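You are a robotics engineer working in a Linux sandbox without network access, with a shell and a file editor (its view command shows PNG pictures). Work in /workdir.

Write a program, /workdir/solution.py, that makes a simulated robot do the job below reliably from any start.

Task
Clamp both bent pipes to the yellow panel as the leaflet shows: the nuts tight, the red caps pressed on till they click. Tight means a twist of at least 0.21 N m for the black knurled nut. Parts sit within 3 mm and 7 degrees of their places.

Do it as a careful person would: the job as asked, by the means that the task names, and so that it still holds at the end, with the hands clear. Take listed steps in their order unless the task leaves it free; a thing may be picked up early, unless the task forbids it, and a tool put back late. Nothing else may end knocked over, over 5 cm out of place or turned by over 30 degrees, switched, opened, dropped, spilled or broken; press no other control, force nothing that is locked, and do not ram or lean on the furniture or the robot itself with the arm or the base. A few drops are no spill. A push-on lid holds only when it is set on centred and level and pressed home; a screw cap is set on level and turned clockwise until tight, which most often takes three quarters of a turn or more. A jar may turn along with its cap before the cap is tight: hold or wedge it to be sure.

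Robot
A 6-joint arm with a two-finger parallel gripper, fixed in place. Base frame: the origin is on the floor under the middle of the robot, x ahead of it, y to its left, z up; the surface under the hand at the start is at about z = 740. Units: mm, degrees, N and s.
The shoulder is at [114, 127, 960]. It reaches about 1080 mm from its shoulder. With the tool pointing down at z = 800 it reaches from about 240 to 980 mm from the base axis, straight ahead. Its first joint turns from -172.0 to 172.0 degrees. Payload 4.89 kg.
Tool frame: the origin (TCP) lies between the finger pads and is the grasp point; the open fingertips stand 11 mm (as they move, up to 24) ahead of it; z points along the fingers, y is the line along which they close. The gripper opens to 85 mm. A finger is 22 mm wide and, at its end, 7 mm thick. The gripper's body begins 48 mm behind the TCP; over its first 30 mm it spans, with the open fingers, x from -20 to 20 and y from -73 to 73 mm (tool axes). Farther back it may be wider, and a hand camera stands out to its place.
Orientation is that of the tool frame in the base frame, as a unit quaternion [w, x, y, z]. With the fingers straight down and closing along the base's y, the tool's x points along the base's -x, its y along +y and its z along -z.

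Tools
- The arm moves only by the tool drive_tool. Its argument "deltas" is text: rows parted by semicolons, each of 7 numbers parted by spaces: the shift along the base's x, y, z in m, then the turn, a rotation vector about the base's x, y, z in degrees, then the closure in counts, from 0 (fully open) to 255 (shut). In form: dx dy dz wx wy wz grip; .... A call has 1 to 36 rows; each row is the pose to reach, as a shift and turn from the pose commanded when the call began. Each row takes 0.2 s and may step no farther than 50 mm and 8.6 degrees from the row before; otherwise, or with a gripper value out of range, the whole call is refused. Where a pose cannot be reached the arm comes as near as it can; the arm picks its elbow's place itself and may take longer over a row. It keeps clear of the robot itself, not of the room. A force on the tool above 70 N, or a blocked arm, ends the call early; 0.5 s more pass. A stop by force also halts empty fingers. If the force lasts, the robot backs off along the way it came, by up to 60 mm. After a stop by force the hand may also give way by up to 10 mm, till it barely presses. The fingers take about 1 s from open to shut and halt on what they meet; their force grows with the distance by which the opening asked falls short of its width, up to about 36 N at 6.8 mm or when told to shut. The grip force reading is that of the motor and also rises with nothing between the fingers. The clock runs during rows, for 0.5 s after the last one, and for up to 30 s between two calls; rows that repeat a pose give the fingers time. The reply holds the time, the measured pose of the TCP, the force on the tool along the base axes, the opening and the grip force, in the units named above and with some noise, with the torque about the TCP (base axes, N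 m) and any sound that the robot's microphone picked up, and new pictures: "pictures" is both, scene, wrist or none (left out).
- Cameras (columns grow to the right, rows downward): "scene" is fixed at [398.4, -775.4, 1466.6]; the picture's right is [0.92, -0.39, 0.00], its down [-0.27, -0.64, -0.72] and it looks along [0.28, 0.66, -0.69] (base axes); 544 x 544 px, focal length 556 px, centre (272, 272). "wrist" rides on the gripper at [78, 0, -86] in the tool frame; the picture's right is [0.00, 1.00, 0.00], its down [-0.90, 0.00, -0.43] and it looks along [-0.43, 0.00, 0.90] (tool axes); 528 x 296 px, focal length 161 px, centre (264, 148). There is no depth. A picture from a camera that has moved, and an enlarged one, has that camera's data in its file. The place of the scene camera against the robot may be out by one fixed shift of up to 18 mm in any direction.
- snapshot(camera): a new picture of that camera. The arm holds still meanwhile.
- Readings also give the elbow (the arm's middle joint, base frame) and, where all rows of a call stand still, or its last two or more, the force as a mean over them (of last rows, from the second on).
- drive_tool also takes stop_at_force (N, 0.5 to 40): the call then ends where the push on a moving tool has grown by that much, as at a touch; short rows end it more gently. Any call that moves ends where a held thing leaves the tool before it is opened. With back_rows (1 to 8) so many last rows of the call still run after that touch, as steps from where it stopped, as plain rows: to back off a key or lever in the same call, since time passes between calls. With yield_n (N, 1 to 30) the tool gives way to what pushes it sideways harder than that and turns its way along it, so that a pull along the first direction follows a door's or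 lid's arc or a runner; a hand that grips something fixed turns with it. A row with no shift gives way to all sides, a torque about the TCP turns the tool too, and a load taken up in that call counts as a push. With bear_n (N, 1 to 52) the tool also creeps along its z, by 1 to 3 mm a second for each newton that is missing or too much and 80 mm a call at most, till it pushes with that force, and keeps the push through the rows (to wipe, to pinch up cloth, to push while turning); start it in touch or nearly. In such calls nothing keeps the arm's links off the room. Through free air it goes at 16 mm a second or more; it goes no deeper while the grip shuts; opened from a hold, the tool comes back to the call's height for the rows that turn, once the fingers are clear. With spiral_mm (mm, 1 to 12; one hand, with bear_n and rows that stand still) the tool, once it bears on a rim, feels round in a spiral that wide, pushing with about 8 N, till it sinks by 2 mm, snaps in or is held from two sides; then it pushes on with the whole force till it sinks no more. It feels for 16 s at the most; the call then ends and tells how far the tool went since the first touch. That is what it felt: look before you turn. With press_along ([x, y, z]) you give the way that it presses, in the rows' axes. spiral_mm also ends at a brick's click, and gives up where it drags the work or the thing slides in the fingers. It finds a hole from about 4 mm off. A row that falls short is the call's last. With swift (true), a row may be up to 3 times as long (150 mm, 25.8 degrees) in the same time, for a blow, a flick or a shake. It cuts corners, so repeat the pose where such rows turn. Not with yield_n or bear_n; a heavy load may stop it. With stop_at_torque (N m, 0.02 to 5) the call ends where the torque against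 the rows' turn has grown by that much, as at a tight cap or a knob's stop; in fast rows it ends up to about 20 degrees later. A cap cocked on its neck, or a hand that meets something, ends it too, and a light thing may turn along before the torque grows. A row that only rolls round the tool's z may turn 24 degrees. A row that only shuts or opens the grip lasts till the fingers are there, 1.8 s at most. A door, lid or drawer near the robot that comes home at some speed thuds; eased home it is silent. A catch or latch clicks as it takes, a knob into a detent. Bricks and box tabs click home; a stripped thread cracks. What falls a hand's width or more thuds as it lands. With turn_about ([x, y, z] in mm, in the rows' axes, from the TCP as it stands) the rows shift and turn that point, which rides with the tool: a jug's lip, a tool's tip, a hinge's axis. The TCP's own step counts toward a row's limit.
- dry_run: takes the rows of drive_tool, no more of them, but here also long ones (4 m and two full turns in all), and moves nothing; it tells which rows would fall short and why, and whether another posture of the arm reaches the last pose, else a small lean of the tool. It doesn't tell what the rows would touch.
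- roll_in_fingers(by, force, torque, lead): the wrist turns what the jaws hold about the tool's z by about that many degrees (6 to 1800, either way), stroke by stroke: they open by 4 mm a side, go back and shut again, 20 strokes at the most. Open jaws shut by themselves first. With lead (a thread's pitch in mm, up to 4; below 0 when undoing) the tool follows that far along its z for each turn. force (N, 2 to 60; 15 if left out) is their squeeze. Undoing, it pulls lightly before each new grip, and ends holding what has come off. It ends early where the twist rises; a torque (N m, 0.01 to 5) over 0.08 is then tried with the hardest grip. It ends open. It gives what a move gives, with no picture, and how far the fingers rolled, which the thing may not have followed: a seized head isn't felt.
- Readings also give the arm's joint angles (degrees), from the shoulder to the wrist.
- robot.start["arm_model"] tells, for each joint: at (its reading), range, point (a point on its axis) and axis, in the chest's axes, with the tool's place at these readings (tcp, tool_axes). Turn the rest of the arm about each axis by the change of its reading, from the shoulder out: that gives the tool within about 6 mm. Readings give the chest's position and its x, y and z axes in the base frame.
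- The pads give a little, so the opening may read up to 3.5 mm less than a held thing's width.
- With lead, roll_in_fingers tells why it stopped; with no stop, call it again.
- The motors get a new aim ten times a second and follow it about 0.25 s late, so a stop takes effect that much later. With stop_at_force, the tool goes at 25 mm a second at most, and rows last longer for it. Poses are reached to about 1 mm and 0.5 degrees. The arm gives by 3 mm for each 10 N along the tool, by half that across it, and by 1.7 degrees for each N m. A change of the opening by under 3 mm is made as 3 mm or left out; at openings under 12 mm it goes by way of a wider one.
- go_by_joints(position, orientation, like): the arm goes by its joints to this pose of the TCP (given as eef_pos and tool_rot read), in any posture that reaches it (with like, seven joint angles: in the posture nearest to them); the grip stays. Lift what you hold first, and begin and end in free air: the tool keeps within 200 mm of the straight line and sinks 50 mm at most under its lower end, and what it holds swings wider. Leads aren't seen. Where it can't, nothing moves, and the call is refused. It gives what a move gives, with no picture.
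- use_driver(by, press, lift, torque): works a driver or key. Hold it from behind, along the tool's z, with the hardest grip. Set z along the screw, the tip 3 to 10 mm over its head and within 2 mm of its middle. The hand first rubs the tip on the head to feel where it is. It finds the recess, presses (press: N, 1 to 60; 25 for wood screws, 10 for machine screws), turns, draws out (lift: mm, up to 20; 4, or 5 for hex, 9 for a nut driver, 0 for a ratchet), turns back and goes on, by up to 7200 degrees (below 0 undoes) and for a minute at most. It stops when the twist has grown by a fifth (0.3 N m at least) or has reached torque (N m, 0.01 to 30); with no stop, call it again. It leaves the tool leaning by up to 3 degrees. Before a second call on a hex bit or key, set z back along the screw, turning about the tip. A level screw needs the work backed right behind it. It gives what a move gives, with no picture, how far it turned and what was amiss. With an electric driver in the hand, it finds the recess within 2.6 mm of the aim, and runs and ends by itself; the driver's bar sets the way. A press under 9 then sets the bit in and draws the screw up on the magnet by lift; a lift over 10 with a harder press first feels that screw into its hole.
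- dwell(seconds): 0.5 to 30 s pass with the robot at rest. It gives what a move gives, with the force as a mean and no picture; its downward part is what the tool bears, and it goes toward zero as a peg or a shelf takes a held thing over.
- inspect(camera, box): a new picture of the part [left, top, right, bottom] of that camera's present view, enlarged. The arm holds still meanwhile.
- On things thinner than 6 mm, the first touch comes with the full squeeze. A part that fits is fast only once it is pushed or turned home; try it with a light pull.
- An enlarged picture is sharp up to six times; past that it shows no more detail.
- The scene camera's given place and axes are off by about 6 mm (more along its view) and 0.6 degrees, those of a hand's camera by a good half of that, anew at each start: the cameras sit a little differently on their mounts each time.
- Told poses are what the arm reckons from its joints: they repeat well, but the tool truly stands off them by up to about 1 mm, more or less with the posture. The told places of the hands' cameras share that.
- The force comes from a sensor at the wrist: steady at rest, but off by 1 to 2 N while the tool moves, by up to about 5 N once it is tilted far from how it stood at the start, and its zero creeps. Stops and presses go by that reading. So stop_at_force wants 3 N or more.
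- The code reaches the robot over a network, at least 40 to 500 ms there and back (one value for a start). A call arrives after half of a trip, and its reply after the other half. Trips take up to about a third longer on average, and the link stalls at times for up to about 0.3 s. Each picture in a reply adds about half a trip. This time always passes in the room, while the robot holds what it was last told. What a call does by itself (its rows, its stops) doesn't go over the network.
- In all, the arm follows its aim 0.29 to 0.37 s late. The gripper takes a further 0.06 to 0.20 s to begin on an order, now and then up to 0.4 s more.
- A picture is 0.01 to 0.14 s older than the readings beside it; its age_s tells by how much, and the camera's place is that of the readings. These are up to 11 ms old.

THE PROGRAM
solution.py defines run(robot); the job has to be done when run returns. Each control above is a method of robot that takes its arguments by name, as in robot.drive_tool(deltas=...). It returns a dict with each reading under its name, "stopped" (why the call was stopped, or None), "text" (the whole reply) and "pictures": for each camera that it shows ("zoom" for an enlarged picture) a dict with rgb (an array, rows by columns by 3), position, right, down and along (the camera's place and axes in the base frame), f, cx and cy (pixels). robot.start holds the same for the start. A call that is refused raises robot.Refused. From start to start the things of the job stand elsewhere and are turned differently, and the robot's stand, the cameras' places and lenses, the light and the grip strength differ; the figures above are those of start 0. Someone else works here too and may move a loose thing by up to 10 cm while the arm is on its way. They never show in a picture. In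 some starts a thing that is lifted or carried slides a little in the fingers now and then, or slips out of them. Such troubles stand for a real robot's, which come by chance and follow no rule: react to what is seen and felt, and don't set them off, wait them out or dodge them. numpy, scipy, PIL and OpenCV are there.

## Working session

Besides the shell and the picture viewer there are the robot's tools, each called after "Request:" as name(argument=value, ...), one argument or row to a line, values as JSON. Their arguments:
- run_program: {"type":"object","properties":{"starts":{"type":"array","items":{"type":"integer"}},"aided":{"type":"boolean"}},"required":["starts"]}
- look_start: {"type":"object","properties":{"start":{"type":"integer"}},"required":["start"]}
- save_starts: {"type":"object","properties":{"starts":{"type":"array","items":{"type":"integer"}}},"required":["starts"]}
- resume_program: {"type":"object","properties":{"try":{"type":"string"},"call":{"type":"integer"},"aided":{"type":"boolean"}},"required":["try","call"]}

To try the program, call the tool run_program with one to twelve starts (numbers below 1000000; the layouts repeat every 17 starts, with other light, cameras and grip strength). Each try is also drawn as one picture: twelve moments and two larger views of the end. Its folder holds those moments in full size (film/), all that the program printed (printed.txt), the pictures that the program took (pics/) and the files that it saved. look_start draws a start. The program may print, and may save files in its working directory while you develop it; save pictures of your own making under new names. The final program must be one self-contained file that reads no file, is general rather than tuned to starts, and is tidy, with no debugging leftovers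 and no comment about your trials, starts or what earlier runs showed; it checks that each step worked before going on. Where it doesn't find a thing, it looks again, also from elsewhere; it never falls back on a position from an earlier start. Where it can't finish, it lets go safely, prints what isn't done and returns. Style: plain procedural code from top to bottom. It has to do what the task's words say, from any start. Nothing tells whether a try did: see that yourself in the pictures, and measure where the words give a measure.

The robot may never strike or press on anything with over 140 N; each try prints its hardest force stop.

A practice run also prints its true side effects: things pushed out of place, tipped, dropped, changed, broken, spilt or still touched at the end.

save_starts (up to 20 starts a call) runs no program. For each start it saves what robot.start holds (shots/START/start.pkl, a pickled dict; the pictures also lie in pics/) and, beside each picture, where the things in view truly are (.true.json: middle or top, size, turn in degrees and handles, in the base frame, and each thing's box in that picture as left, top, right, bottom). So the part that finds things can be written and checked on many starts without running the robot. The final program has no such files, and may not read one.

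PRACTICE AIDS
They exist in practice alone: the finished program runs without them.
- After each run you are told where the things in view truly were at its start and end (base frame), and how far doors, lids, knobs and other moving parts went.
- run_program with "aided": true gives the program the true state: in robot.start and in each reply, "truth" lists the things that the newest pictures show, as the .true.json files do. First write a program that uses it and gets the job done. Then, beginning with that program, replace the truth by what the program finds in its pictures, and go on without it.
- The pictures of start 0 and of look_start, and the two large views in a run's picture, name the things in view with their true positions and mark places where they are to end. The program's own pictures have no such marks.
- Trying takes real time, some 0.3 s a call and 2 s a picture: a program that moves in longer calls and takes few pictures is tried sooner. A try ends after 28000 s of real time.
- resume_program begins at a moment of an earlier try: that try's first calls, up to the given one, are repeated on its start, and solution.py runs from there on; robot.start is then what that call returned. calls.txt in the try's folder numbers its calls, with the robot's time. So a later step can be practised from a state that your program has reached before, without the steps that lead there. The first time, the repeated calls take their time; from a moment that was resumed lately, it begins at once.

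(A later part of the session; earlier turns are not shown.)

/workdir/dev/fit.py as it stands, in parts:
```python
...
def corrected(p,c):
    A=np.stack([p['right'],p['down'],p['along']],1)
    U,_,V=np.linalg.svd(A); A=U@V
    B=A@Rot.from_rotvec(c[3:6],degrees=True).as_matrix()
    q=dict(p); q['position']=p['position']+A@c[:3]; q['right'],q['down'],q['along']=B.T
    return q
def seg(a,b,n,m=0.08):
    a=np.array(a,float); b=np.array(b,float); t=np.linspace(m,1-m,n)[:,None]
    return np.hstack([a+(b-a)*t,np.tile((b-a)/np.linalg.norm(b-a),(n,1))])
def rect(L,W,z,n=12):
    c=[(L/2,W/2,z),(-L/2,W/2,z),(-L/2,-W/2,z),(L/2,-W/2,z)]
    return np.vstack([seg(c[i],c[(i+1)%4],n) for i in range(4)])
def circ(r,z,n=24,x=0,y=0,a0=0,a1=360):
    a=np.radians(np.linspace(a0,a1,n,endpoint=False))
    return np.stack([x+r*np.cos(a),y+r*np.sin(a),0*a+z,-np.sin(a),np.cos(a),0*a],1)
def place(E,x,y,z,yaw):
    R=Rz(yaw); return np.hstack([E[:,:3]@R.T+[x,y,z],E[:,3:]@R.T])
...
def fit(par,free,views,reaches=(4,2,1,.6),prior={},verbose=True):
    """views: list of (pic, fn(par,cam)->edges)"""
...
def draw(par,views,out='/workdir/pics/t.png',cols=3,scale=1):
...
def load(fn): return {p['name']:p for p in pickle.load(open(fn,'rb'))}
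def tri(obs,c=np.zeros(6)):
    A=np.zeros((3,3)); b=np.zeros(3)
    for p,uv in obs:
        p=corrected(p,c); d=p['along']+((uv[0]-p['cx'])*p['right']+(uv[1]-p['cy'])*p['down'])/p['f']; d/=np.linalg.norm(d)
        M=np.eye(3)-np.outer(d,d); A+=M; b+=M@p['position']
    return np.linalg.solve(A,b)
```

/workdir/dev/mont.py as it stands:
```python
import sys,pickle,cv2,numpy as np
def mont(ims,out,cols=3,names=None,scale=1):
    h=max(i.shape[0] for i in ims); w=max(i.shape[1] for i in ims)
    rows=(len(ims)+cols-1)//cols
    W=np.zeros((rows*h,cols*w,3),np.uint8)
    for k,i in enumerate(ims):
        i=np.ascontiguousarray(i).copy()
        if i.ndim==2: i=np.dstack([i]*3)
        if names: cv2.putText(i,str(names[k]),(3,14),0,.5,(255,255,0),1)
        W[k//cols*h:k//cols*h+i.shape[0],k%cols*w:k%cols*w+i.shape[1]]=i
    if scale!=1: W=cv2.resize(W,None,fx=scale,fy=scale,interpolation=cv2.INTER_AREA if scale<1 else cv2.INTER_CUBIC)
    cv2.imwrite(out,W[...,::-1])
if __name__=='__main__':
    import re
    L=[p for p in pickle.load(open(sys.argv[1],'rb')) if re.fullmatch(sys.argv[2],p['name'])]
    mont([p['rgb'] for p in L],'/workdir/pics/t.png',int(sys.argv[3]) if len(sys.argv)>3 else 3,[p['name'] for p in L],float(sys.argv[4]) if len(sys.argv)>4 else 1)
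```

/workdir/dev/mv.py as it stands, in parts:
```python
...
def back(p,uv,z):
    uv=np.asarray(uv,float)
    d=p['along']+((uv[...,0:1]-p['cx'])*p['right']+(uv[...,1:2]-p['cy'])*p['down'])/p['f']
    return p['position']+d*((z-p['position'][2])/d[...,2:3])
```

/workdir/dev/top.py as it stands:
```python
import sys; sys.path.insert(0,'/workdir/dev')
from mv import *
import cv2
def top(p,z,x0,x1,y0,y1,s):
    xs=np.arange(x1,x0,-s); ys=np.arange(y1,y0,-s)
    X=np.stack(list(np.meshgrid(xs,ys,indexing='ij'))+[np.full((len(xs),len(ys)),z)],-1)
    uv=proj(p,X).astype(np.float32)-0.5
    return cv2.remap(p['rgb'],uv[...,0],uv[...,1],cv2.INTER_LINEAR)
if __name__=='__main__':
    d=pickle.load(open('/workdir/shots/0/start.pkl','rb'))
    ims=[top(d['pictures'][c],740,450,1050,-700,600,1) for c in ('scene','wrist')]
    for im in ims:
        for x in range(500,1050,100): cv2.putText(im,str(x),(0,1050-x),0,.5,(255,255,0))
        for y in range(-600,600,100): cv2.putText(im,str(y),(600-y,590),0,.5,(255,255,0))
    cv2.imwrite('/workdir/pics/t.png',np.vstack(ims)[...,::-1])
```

View /workdir/pics/t.png

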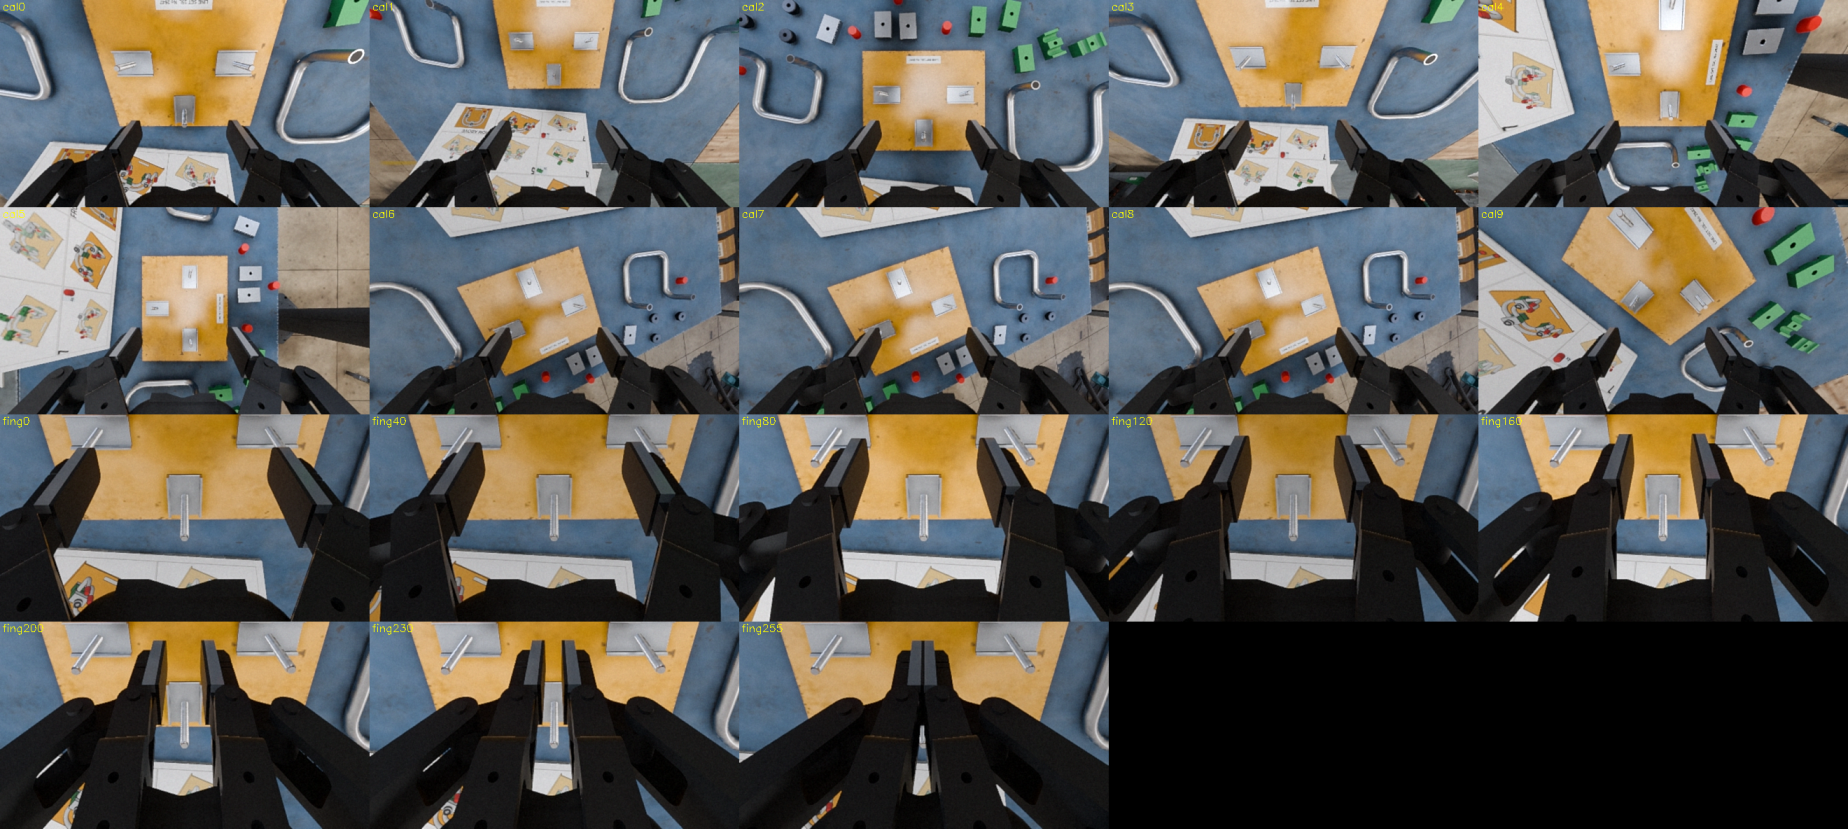

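```bash
cd /workdir/dev; cat > a2.py <<'EOF'
from fit import *
D=load('e1.pkl'); D.update(load('e2.pkl'))
par=dict(x=768,y=-77.5,z=752,a=0,L=221,W=271,c0=1.26,c1=-6.2+.43*26,c2=30.37-.903*26,c3=.22,c4=-.27,c5=.2)
par.update(c1=6.7,c2=3.2)
pan=lambda q,c:place(rect(q['L'],q['W'],0,40),q['x'],q['y'],q['z'],q['a'])
views=[(D[f'cal{k}'],pan) for k in (0,1,2,3,4,5,6,9)]+[(D[f'panel{k}_full'],pan) for k in range(4)]
C=['c0','c1','c2','c3','c4','c5']
par=fit(par,['x','y','z','a','L','W']+C,views,(8,6,4,2,2))
draw(par,views,cols=4,scale=.8)
pickle.dump(par,open('/workdir/dev/p1.pkl','wb'))
for k in (0,2,4):
    p=D[f'cal{k}']; print(p['R'].T@(p['position']-p['eef']), p['R'].T@p['along'], p['R'].T@p['right'])
for p,fn in views:
    fit(par,['x','y','z','a'],[(p,fn)],(2,2))
EOF
python3 a2.py
```

```text
{'x': 767.9, 'y': -77.54, 'z': 752.37, 'a': 0.1, 'L': 220.25, 'W': 270.13, 'c0': 1.3, 'c1': 5.02, 'c2': 7.58, 'c3': 0.24, 'c4': -0.27, 'c5': 0.17}
[('cal0', 105, 0.14), ('cal1', 116, 0.14), ('cal2', 131, 0.13), ('cal3', 107, 0.1), ('cal4', 101, 0.15), ('cal5', 148, 0.13), ('cal6', 137, 0.12), ('cal9', 109, 0.1), ('panel0_full', 140, 0.14), ('panel1_full', 128, 0.12), ('panel2_full', 146, 0.1), ('panel3_full', 98, 0.24)]
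[ 77.8  -0.3 -86.7] [-0.4303  0.0014  0.9027] [ 1.3e-03  1.0e+00 -9.0e-04]
[ 78.0845022   -0.5022535  -86.40166814] [-0.43055192  0.00154722  0.90253223] [ 0.00116938  0.99999921 -0.00116969]
[ 7.72454932e+01  1.81690144e-02 -8.65818310e+01] [-4.30158096e-01  3.86763656e-04  9.02686764e-01] [-5.26881211e-04  1.00000251e+00 -6.97492053e-04]
{'x': 767.78, 'y': -77.77, 'z': 752.49, 'a': 0.07}
[('cal0', 100, 0.08)]
{'x': 767.74, 'y': -77.57, 'z': 752.53, 'a': 0.12}
[('cal1', 113, 0.12)]
{'x': 767.85, 'y': -77.61, 'z': 752.42, 'a': 0.11}
[('cal2', 133, 0.13)]
{'x': 767.91, 'y': -77.48, 'z': 752.41, 'a': 0.09}
[('cal3', 107, 0.08)]
{'x': 767.7, 'y': -77.54, 'z': 752.23, 'a': 0.08}
[('cal4', 107, 0.12)]
{'x': 767.98, 'y': -77.51, 'z': 752.35, 'a': 0.07}
[('cal5', 150, 0.12)]
{'x': 767.85, 'y': -77.56, 'z': 752.44, 'a': 0.13}
[('cal6', 145, 0.11)]
{'x': 767.87, 'y': -77.54, 'z': 752.36, 'a': 0.11}
[('cal9', 109, 0.1)]
{'x': 767.99, 'y': -77.48, 'z': 752.5, 'a': 0.11}
[('panel0_full', 142, 0.13)]
{'x': 768.05, 'y': -77.56, 'z': 752.4, 'a': 0.1}
[('panel1_full', 134, 0.12)]
{'x': 767.96, 'y': -77.54, 'z': 752.24, 'a': 0.08}
[('panel2_full', 148, 0.1)]
{'x': 767.8, 'y': -77.23, 'z': 752.25, 'a': 0.08}
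[('panel3_full', 113, 0.16)]
```

```bash
cd /workdir/dev; cat > a3.py <<'EOF'
from fit import *
np.set_printoptions(precision=2,suppress=True,linewidth=200)
D=load('e1.pkl'); D.update(load('e2.pkl'))
for n,p in D.items():
    if 'full' in n or 'cal' in n:
        A=np.stack([p['right'],p['down'],p['along']],1)
        print(n,p['eef'],p['R'].T@(p['position']-p['eef']), A.T@(p['eef']-p['position']), Rot.from_matrix(p['R'].T@A).as_euler('xyz',degrees=True))
par=pickle.load(open('p1.pkl','rb'))
for j,(x,y) in enumerate([(758,8),(758,-162),(843,-77)]):
    q=dict(par,x=x,y=y,z=808,r=3)
    c=np.array([par[f'c{i}'] for i in range(6)])
    ob=[[(D['stud0_0'],(823-528,163)),(D['stud1_0'],(794-528,489-296)),(D['stud2_0'],(791-528,739-592))],
    [(D['stud0_1'],(1271-1056,165)),(D['stud1_1'],(1318-1056,406-296)),(D['stud2_1'],(1322-1056,799-592))],
    [(D['stud0_2'],(1839-1584,194)),(D['stud1_2'],(1806-1584,462-296)),(D['stud2_2'],(1888-1584,775-592)),(D['stud3_2'],(1841-1584,1129-888))]][j]
    q['x'],q['y'],q['z']=tri(ob,c)
    fn=lambda q,c:place(circ(q['r'],0),q['x'],q['y'],q['z'],0)
    q=fit(q,['x','y','z','r'],[(p,fn) for p,_ in ob],(1,.6,.4))
EOF
python3 a3.py
```

```text
panel0_full [759.7 -75.6 900. ] [ 77.67  -0.1  -86.54] [ -0.1   32.71 111.59] [-25.57   0.06  89.91]
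panel1_full [740.3 -74.7 900.2] [ 77.56  -0.3  -86.52] [  0.25  32.71 111.49] [-25.52   0.03  89.99]
panel2_full [740.  -75.  899.8] [ 77.4    0.26 -86.5 ] [ -0.17  32.7  111.38] [-25.46  -0.08  89.99]
panel3_full [690.1 -75.7 860.3] [ 77.7   -0.06 -86.4 ] [ -0.09  33.01 111.42] [-25.46   0.08  89.97]
low0_full [679.2 281.  844.7] [ 77.17  -0.28 -86.75] [  0.03  32.37 111.51] [-25.47   0.13  89.95]
low1_full [640.5 259.  845. ] [ 77.28   0.06 -86.61] [ -0.14  32.53 111.42] [-25.46   0.03  89.98]
up0_full [627.6  48.9 844.9] [ 77.45  -0.46 -86.49] [  0.21  32.58 111.44] [-25.54   0.1   89.92]
up1_full [588.8  27.3 844.9] [ 77.33  -0.08 -86.63] [ -0.02  32.68 111.43] [-25.41   0.02  89.95]
plate0_full [ 633.6 -113.2  840.2] [ 77.57   0.47 -86.74] [ -0.47  32.72 111.67] [-25.48   0.    89.99]
plate1_full [ 593.8 -132.5  840.1] [ 77.08   0.1  -86.71] [ -0.09  32.41 111.39] [-25.41  -0.08  89.92]
cap0_full [640.6 -20.1 844.9] [ 77.63  -0.26 -86.75] [  0.17  32.7  111.73] [-25.51   0.07  90.01]
cap1_full [600.3 -40.  844.8] [ 77.58  -0.14 -86.71] [  0.14  32.75 111.64] [-25.47  -0.05  89.94]
nut0_full [ 656.5 -385.6  840.2] [ 77.5   -0.08 -86.78] [ -0.04  32.42 111.74] [-25.58   0.04  89.96]
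nut1_full [ 617. -404.  840.] [ 77.11  -0.07 -86.94] [ -0.03  32.34 111.61] [-25.41  -0.03  89.89]
small0_full [ 780.2 -390.2  920. ] [ 77.55  -0.03 -86.89] [  0.    32.59 111.81] [-25.5    0.01  89.99]
small1_full [ 740.  -390.   920.6] [ 77.52  -0.48 -86.85] [  0.42  32.65 111.74] [-25.46   0.04  90.  ]
big0_full [849.4 240.2 919.5] [ 77.25  -0.09 -86.71] [ -0.    32.57 111.48] [-25.41   0.01  89.94]
big1_full [810.1 239.5 920.2] [ 77.33  -0.08 -86.42] [  0.06  32.84 111.22] [-25.37  -0.    89.98]
cal0 [805.4 -77.7 862.9] [ 77.8  -0.3 -86.7] [  0.12  32.91 111.74] [-25.49   0.05  89.92]
cal1 [844.6 -76.6 993.5] [ 77.4  -0.4 -86.7] [  0.19  32.59 111.56] [-25.47   0.08  89.93]
cal2 [801.5 -76.8 898.5] [ 78.08  -0.5  -86.4 ] [  0.31  33.27 111.6 ] [-25.5    0.07  89.93]
cal3 [774.7 -77.2 905.7] [ 76.95  -0.32 -86.57] [  0.16  32.35 111.21] [-25.41   0.13  90.02]
cal4 [768.2 -30.1 882.8] [ 77.25   0.02 -86.58] [ -0.04  32.48 111.38] [-25.48   0.04  90.03]
cal5 [767.7 -44.  939.4] [ 77.9   -0.06 -86.55] [ -0.06  33.05 111.66] [-25.5    0.03  89.94]
cal6 [767.7 -74.3 916.6] [ 77.83   0.09 -86.52] [ -0.03  32.99 111.6 ] [-25.51  -0.1   89.93]
cal7 [768.  -73.1 916.7] [ 78.01   0.26 -86.53] [ -0.09  33.11 111.7 ] [-25.52  -0.1   90.01]
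cal8 [768.  -73.1 916.7] [ 78.01   0.16 -86.53] [ -0.17  33.16 111.68] [-25.5   0.   90. ]
cal9 [801.4 -43.5 883.1] [ 77.55  -0.2  -86.41] [  0.14  32.7  111.4 ] [-25.55  -0.02  89.93]
{'x': 754.95, 'y': 2.42, 'z': 806.05, 'r': 3.05}
[('stud0_0', 17, 0.04), ('stud1_0', 24, 0.02), ('stud2_0', 23, 0.01)]
{'x': 755.16, 'y': -157.77, 'z': 805.88, 'r': 3.02}
[('stud0_1', 18, 0.09), ('stud1_1', 24, 0.02), ('stud2_1', 20, 0.03)]
{'x': 838.26, 'y': -77.44, 'z': 805.79, 'r': 2.99}
[('stud0_2', 18, 0.1), ('stud1_2', 18, 0.02), ('stud2_2', 20, 0.11), ('stud3_2', 21, 0.05)]
```

```bash
cd /workdir/dev; cat > a4.py <<'EOF'
from fit import *
np.set_printoptions(precision=2,suppress=True,linewidth=200)
D=load('e1.pkl'); D.update(load('e2.pkl'))
par=pickle.load(open('p1.pkl','rb')); c=np.array([par[f'c{i}'] for i in range(6)])
V=[]
def go(names,uvs,fn,free,reaches=(3,2,1,.6,.4),**kw):
    X=tri([(D[n],uv) for n,uv in zip(names,uvs)],c); print(names,X)
    q=dict(par,x=X[0],y=X[1],z=X[2]); q.update(kw)
    views=[(D[n],fn) for n in names]
    q=fit(q,['x','y','z']+free,views,reaches)
    V.extend((p,(lambda q0,c,q=q,fn=fn:fn(q,c))) for p,_ in views); return q
P=lambda E,q:place(E,q['x'],q['y'],q['z'],q['a'])
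go(['up0','up1'],[(1287-1056,160),(1874-1584,168)],lambda q,c:P(np.vstack([rect(q['L'],q['W'],0),circ(q['r'],0)]),q),['a','L','W','r'],a=-2,L=58,W=30,r=4.5)
def low(q,c):
    E=[circ(q['r'],0)]
    for s in (1,-1):
        for x in (q['L']/2,q['g1'],q['g0']): E.append(seg((s*x,-q['W']/2,0),(s*x,q['W']/2,0),8))
        for t in (1,-1):
            E.append(seg((s*q['L']/2,t*q['W']/2,0),(s*q['g1'],t*q['W']/2,0),3,.2)); E.append(seg((0,t*q['W']/2,0),(s*q['g0'],t*q['W']/2,0),3,.2))
    return P(np.vstack(E),q)
go(['low0','low1'],[(276,160),(822-528,125)],low,['a','L','W','r','g0','g1'],a=114,L=58,W=30,r=4.5,g0=8,g1=23)
go(['plate0','plate1'],[(267,458-296),(827-528,426-296)],lambda q,c:P(np.vstack([rect(q['L'],q['W'],0),circ(q['r'],0)]),q),['a','L','W','r'],a=2,L=58,W=37,r=4.5)
go(['cap0','cap1'],[(1292-1056,454-296),(1875-1584,456-296)],lambda q,c:P(circ(q['r'],0),q),['r'],(1,.6,.4),r=8.5)
go(['nut0','nut1'],[(283,752-592),(820-528,714-592)],lambda q,c:P(np.vstack([circ(q['r'],0),circ(q['R'],0,40)]),q),['r','R'],(1.5,1,.6,.4),r=4.8,R=14.5)
for j in range(3):
    x,y=[(754.95,2.42),(755.16,-157.77),(838.26,-77.44)][j]
    def ch(q,c):
        E=[seg((-q['L']/2,s*w,0),(q['L']/2,s*w,0),12) for s in (1,-1) for w in (q['wo'],q['wi'])]
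        E+=[seg((s*q['L']/2,-12,-q['h']),(s*q['L']/2,12,-q['h']),8) for s in (1,-1)]
        return P(np.vstack(E),q)
    views=[(D[f'stud{k}_{j}'],ch) for k in range(3)]
    q=fit(dict(par,x=x,y=y,z=759,a=90 if j<2 else 0,L=58,wo=18,wi=16,h=3.5),['x','y','z','a','L','wo','wi','h'],views,(1,.8,.6,.4))
    V.extend((p,(lambda q0,c,q=q,fn=ch:fn(q,c))) for p,_ in views[:2])
draw(par,V,cols=4,scale=.9)
EOF
python3 a4.py
```

```text
['up0', 'up1'] [594.35  40.84 757.25]
{'x': 594.48, 'y': 40.89, 'z': 757.64, 'a': -3.61, 'L': 56.19, 'W': 30.16, 'r': 4.33}
[('up0', 71, 0.01), ('up1', 72, 0.02)]
['low0', 'low1'] [646.83 282.67 756.93]
{'x': 646.87, 'y': 282.75, 'z': 757.72, 'a': 113.5, 'L': 56.17, 'W': 30.16, 'r': 4.34, 'g0': 7.41, 'g1': 22.58}
[('low0', 77, 0.04), ('low1', 69, 0.05)]
['plate0', 'plate1'] [ 601.96 -112.    749.32]
{'x': 601.86, 'y': -111.84, 'z': 751.19, 'a': 2.74, 'L': 55.72, 'W': 35.87, 'r': 4.48}
[('plate0', 60, 0.07), ('plate1', 47, 0.06)]
['cap0', 'cap1'] [606.34 -26.23 755.22]
{'x': 606.26, 'y': -26.39, 'z': 757.25, 'r': 8.74}
[('cap0', 19, 0.04), ('cap1', 19, 0.06)]
['nut0', 'nut1'] [ 623.14 -380.52  754.69]
{'x': 623.08, 'y': -380.33, 'z': 755.04, 'r': 4.93, 'R': 14.83}
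[('nut0', 48, 0.05), ('nut1', 44, 0.07)]
{'x': 754.99, 'y': 2.52, 'z': 757.77, 'a': 90.08, 'L': 57.94, 'wo': 18.78, 'wi': 15.56, 'h': 2.66}
[('stud0_0', 31, 0.05), ('stud1_0', 58, 0.06), ('stud2_0', 52, 0.04)]
{'x': 755.07, 'y': -157.99, 'z': 759.93, 'a': 90.06, 'L': 58.15, 'wo': 18.61, 'wi': 15.46, 'h': 5.26}
[('stud0_1', 40, 0.05), ('stud1_1', 48, 0.07), ('stud2_1', 52, 0.04)]
{'x': 838.09, 'y': -77.47, 'z': 759.46, 'a': 0.07, 'L': 57.89, 'wo': 18.66, 'wi': 15.88, 'h': 4.09}
[('stud0_2', 39, 0.05), ('stud1_2', 48, 0.03), ('stud2_2', 47, 0.03)]
```

View /workdir/pics/t.png

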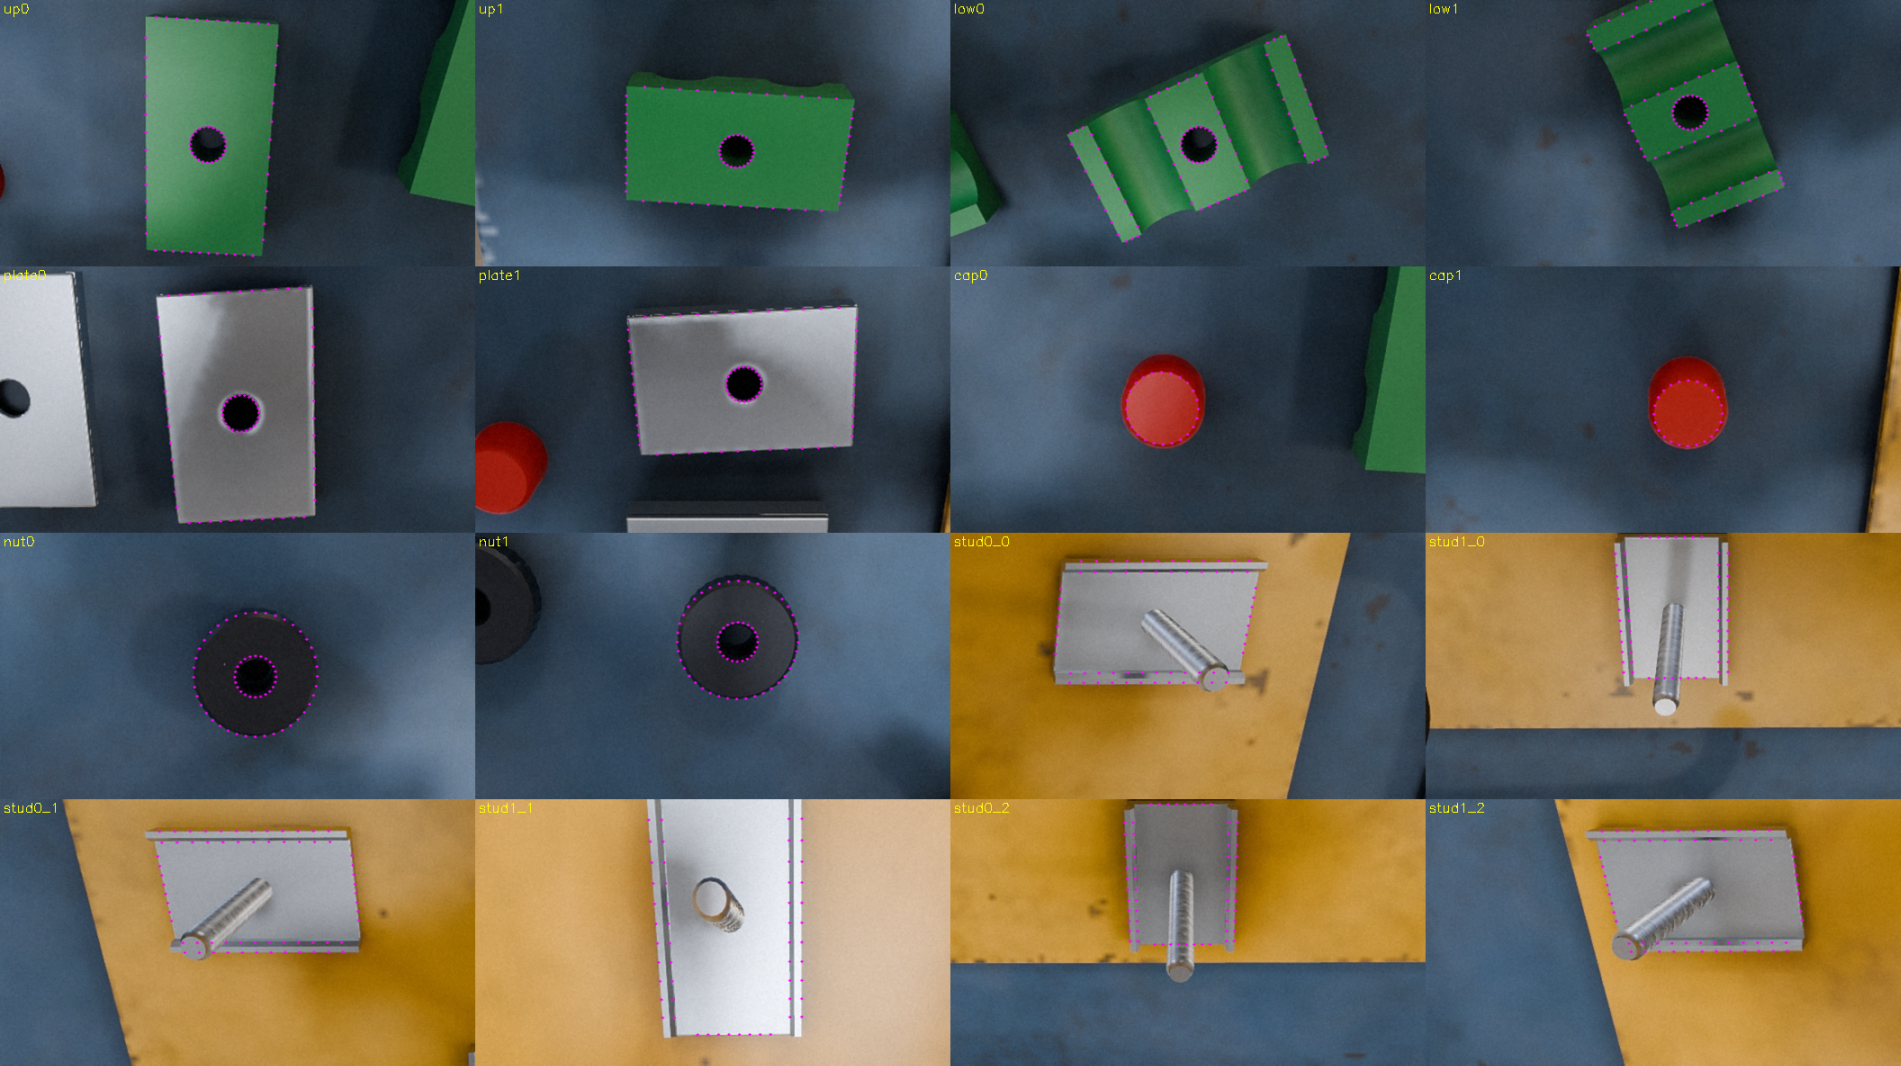

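```bash
cd /workdir/dev; cat > a5.py <<'EOF'
from fit import *
np.set_printoptions(precision=2,suppress=True,linewidth=200)
D=load('e1.pkl'); D.update(load('e2.pkl'))
par=pickle.load(open('p1.pkl','rb')); c=np.array([par[f'c{i}'] for i in range(6)])
def line(q):
    w,rc,Lg,rb,H=q['w'],q['rc'],q['Lg'],q['rb'],q['H']
    a=np.radians(np.linspace(5,85,9)); z=0*a
    E=[seg((0,0,0),(0,w-rc,0),6),np.stack([-rc+rc*np.cos(a),w-rc+rc*np.sin(a),z,-np.sin(a),np.cos(a),z],1),seg((-rc,w,0),(-Lg+rb,w,0),14),
       np.stack([-Lg+rb-rb*np.sin(a),w+z,rb-rb*np.cos(a),-np.cos(a),z,np.sin(a)],1),seg((-Lg,w,rb),(-Lg,w,H),6)]
    E=np.vstack(E); return np.vstack([E,E*[1,-1,1,1,-1,1]])
def pipe(q,c):
    E=place(line(q),q['x'],q['y'],q['z'],q['a'])
    n=np.cross(E[:,3:],E[:,:3]-c['position']); n/=np.linalg.norm(n,axis=1,keepdims=True)
    out=[np.hstack([E[:,:3]+s*q['r']*n,E[:,3:]]) for s in (1,-1)]
    for s in (1,-1): out.append(place(circ(q['ri'],q['H'],24,-q['Lg'],s*q['w']),q['x'],q['y'],q['z'],q['a']))
    return np.vstack(out)
V=[]
print(tri([(D['small0'],(1480-1056,628-592)),(D['cal6'],((981-739)/.7,(306-207)/.7))],c))
for names,q in [(['small0','small1','small0_full','small1_full','cal1','cal2'],dict(x=806,y=-381,a=-10,w=65,rc=30,Lg=115,rb=22,H=45)),(['big0','big1','big0_full','big1_full','cal0','cal1','cal2','panel0_full'],dict(x=920,y=228,a=0,w=95,rc=60,Lg=165,rb=22,H=45))]:
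    q=dict(par,z=747.9,r=7.5,ri=5.5,**q)
    views=[(D[n],pipe) for n in names]
    q=fit(q,['x','y','a','w','rc','Lg','rb','H'],views,(10,8,8,6,4,3,2))
    q=fit(q,['x','y','z','a','w','rc','Lg','rb','H','r','ri'],views,(2,1.5,1,1))
    V.extend((p,(lambda q0,c,q=q,fn=pipe:fn(q,c))) for p,_ in views[:4])
draw(par,V,cols=4,scale=.9)
EOF
python3 a5.py
```

```text
[ 694.63 -273.67  725.07]
{'x': 812.54, 'y': -379.61, 'a': -10.03, 'w': 64.94, 'rc': 48.86, 'Lg': 124.56, 'rb': 41.35, 'H': 41.35}
[('small0', 58, 0.49), ('small1', 67, 0.42), ('small0_full', 68, 0.43), ('small1_full', 85, 0.58), ('cal1', 84, 0.66), ('cal2', 77, 0.5)]
{'x': 812.54, 'y': -379.61, 'z': 747.9, 'a': -10.03, 'w': 64.94, 'rc': 48.86, 'Lg': 124.56, 'rb': 41.35, 'H': 41.35, 'r': 7.5, 'ri': 5.5}
[('small0', 39, 0.35), ('small1', 55, 0.32), ('small0_full', 71, 0.37), ('small1_full', 94, 0.53), ('cal1', 84, 0.67), ('cal2', 75, 0.6)]
{'x': 918.44, 'y': 229.56, 'a': 2.29, 'w': 93.31, 'rc': 65.87, 'Lg': 170.93, 'rb': 31.72, 'H': 42.09}
[('big0', 34, 0.48), ('big1', 56, 0.36), ('big0_full', 66, 0.61), ('big1_full', 81, 0.92), ('cal0', 45, 0.71), ('cal1', 60, 0.73), ('cal2', 45, 0.68), ('panel0_full', 60, 0.68)]
{'x': 917.17, 'y': 229.32, 'z': 751.17, 'a': 2.38, 'w': 93.25, 'rc': 65.06, 'Lg': 170.28, 'rb': 25.66, 'H': 39.65, 'r': 6.85, 'ri': 6.25}
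[('big0', 27, 0.26), ('big1', 46, 0.4), ('big0_full', 65, 0.61), ('big1_full', 83, 0.48), ('cal0', 43, 0.47), ('cal1', 77, 0.81), ('cal2', 66, 0.42), ('panel0_full', 62, 0.39)]
```

View /workdir/pics/t.png

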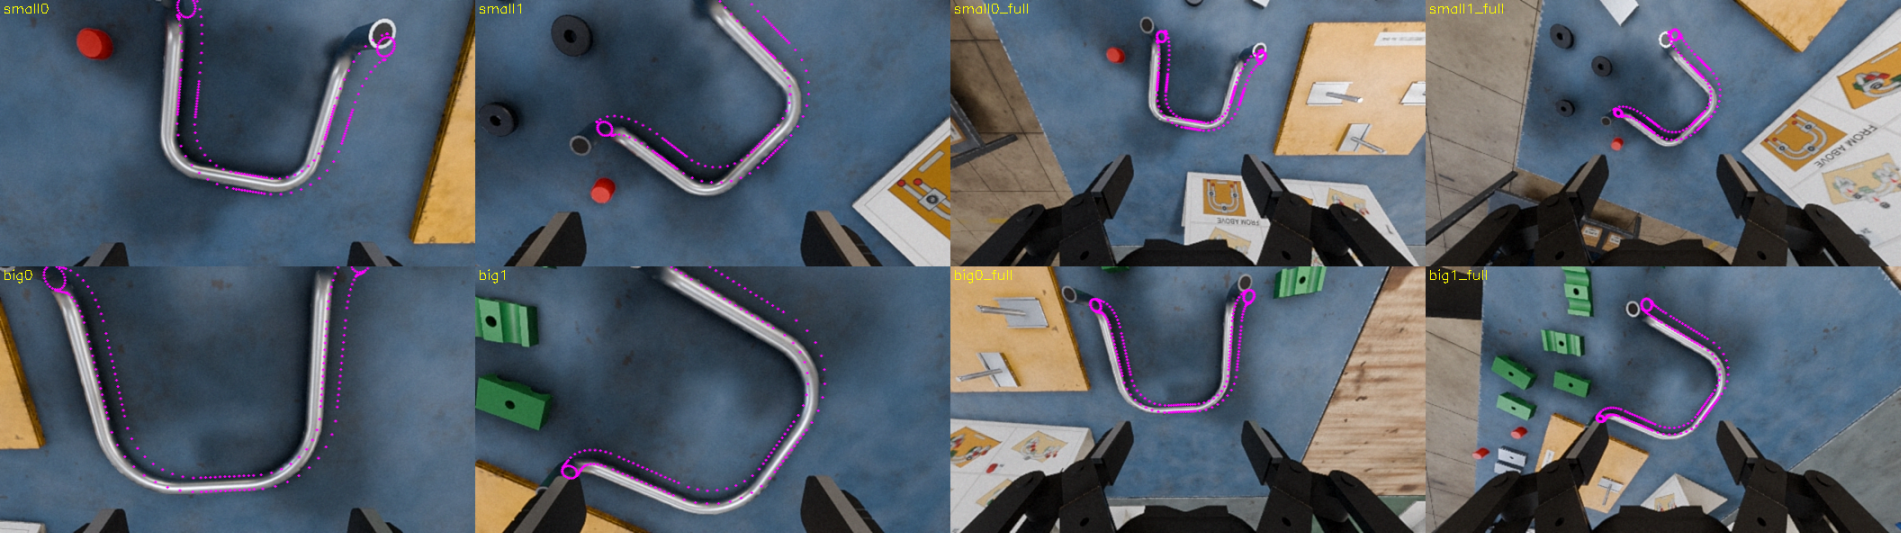

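```bash
cd /workdir/dev; cat > a6.py <<'EOF'
from fit import *
from top import top
np.set_printoptions(precision=2,suppress=True,linewidth=200)
D=load('e1.pkl'); D.update(load('e2.pkl'))
par=pickle.load(open('p1.pkl','rb')); c=np.array([par[f'c{i}'] for i in range(6)])
def m(x,y,i,j): return (x/.9-528*i,y/.9-296*j)
for ob,extra in [([('small0',m(382,34,0,0)),('small1_full',m(1665,39,3,0))],['small0_full','cal2','panel0_full']),
           ([('small1',m(580,145,1,0)),('small0_full',m(1147,24,2,0))],['small1_full','cal2','panel0_full']),
           ([('big0_full',m(1245,282,2,1)),('big1_full',m(1633,309,3,1))],['cal2']),
           ([('big0_full',m(1070,294,2,1)),('cal0',(356/.7,56/.7))],['cal2','cal3','panel0_full'])]:
    X=tri([(D[n],uv) for n,uv in ob],c); print(X)
    fn=lambda q,c:place(circ(q['r'],0),q['x'],q['y'],q['z'],0)
    q=fit(dict(par,x=X[0],y=X[1],z=X[2],r=5.7),['x','y','z','r'],[(D[n],fn) for n in [o[0] for o in ob]+extra],(1.5,1,1,1))
ims=[top(corrected(D[n],c),747.9,*b,.4) for n,b in [('small0',(670,840,-500,-290)),('small1',(670,840,-500,-290)),('big0',(730,940,100,350)),('big1',(730,940,100,350))]]
mont(ims,'/workdir/pics/t.png',2,scale=1.3)
EOF
python3 a6.py
```

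```text
[ 694.51 -305.71  807.21]
{'x': 695.19, 'y': -305.59, 'z': 807.32, 'r': 5.39}
[('small0', 16, 0.31), ('small1_full', 24, 0.18), ('small0_full', 21, 0.12), ('cal2', 15, 0.57), ('panel0_full', 16, 0.51)]
[ 669.8  -433.93  807.79]
{'x': 670.9, 'y': -433.78, 'z': 809.29, 'r': 5.34}
[('small1', 23, 0.28), ('small0_full', 24, 0.02), ('small1_full', 24, 0.32)]
[733.81 302.7  808.54]
{'x': 734.47, 'y': 302.67, 'z': 809.83, 'r': 5.28}
[('big0_full', 21, 0.13), ('big1_full', 23, 0.12)]
[742.13 113.36 808.23]
{'x': 742.48, 'y': 112.98, 'z': 809.03, 'r': 5.09}
[('big0_full', 21, 0.18), ('cal0', 21, 0.27), ('cal2', 21, 0.16), ('cal3', 22, 0.12), ('panel0_full', 23, 0.14)]
```

View /workdir/pics/t.png

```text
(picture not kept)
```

```bash
cd /workdir/dev; cat > a7.py <<'EOF'
from fit import *
from top import top
np.set_printoptions(precision=1,suppress=True,linewidth=200)
ims=[]
for s in range(17):
    d=pickle.load(open(f'../shots/{s}/start.pkl','rb'))
    p=d['pictures']['scene']; p['name']='s'
    im=cv2.GaussianBlur(p['rgb'].astype(np.float32),(0,0),1); R,G,B=im.transpose(2,0,1)
    m=((R-B)/(R+B+10)>.2)&(G>.6*R)&(R>110)
    m=cv2.morphologyEx(m.astype(np.uint8),cv2.MORPH_OPEN,np.ones((3,3)))
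    cs,_=cv2.findContours(m,cv2.RETR_EXTERNAL,cv2.CHAIN_APPROX_NONE)
    best=[]
    for cn in cs:
        if len(cn)<100: continue
        X=back(p,cn[:,0]+.5,750)[:,:2].astype(np.float32)
        (x,y),(a,b),ang=cv2.minAreaRect(X)
        if a>b: a,b,ang=b,a,ang+90
        best.append((abs(a-225)+abs(b-275),x,y,a,b,(ang+90)%180-90))
    e,x,y,a,b,ang=min(best)
    pan=lambda q,c:place(rect(220,270,0,40),q['x'],q['y'],q['z'],q['a'])
    q=fit(dict(x=x,y=y,z=750,a=ang),['x','y','z','a'],[(p,pan)],(12,8,6,4),verbose=False)
    print(s,np.array([e,x,y,a,b,ang]),np.array([q[k] for k in 'xyza']),np.median(im[m==0].reshape(-1,3),0), d['eef_pos'])
    ims.append(top(p,740,x-330,x+300,y-680,y+680,2.6))
mont(ims,'/workdir/pics/t.png',4,list(range(17)))
EOF
python3 a7.py
```

```text
0 [  8.6 777.5 -60.1 225.6 283.   -0.5] [768.5 -73.1 769.9  -0.3] [116.7 131.9 136.7] [556.6, -66.2, 1078.7]
1 [   6.2  664.3 -180.2  219.8  274.     0.3] [ 659.9 -183.5  760.1    0.4] [102.3 121.4 124. ] [467.0, 192.1, 1055.6]
2 [ 335.1 1333.9  100.2   49.7  115.2  -18.3] [1333.8   99.8  754.6  -12.8] [113.  141.7 162.2] [516.5, 159.7, 1083.7]
3 [ 14.8 777.  -70.8 231.  283.9   0.5] [763.1 -84.1 766.    0.4] [ 93.5 109.7 108.6] [554.5, -264.9, 1058.5]
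4 [ 15.7 735.1 -63.8 227.6 288.1  -0.5] [721.9 -84.  773.9  -0.6] [ 88.3 105.8 112.9] [530.4, 179.8, 1010.5]
5 [   7.7  777.3 -178.9  220.8  278.5   -1.5] [ 774.  -178.   753.9   -0.4] [ 92.8 105.2 110.2] [423.0, -250.0, 999.3]
6 [211.7 437.8 320.4  34.4 296.    6.1] [433.2 265.4 800.2   9.8] [141.2 154.8 163.7] [538.2, 162.0, 1072.6]
7 [  1.6 728.8 -83.6 223.8 274.7  -0.2] [722.5 -90.3 759.6  -0.2] [ 91.  107.5 123.4] [515.7, -51.6, 1023.2]
8 [   6.2  778.6 -119.6  223.6  279.8    0.1] [ 771.2 -128.2  770.6   -0.1] [113.  126.2 134.4] [440.8, -143.6, 994.9]
9 [  6.7 719.2 -83.3 218.5 274.8   0.5] [715.3 -81.2 760.7   0.7] [114.1 129.3 139. ] [289.4, -490.5, 991.5]
10 [  97.7  306.  -433.1  288.8  308.9  -87.7] [ 304.7 -413.9  753.   -90.9] [150.9 160.4 157.9] [562.0, -84.1, 1004.4]
11 [ 219.   813.5 -245.1   64.8  216.2   89.7] [ 840.8 -230.8  731.1   89.8] [135.6 144.9 153.3] [608.1, -144.2, 1079.1]
12 [203.3 454.2 287.   43.9 297.1   4.7] [440.9 223.7 816.9   5.2] [124.1 135.3 139.8] [589.4, 248.9, 1039.5]
13 [ 195.3  816.6 -141.9   89.9  214.8  -89.1] [ 809.5 -110.4  793.2  -88.3] [117.6 126.7 133.3] [412.3, -394.5, 987.5]
14 [   7.7  672.5 -157.5  226.5  281.2    0.1] [ 667.2 -173.   769.3    0.3] [ 90.   99.4 108.4] [422.1, -336.0, 1088.2]
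15 [   0.5  725.9 -182.2  224.7  274.8   -0.1] [ 716.6 -172.1  769.3    0.1] [ 92.  114.4 132.2] [481.2, -348.1, 1012.3]
16 [  7.  827.3 -96.5 223.7 280.7   0.4] [821.5 -86.6 770.6   0.5] [107.9 119.3 128.8] [518.5, -286.3, 1022.3]
```

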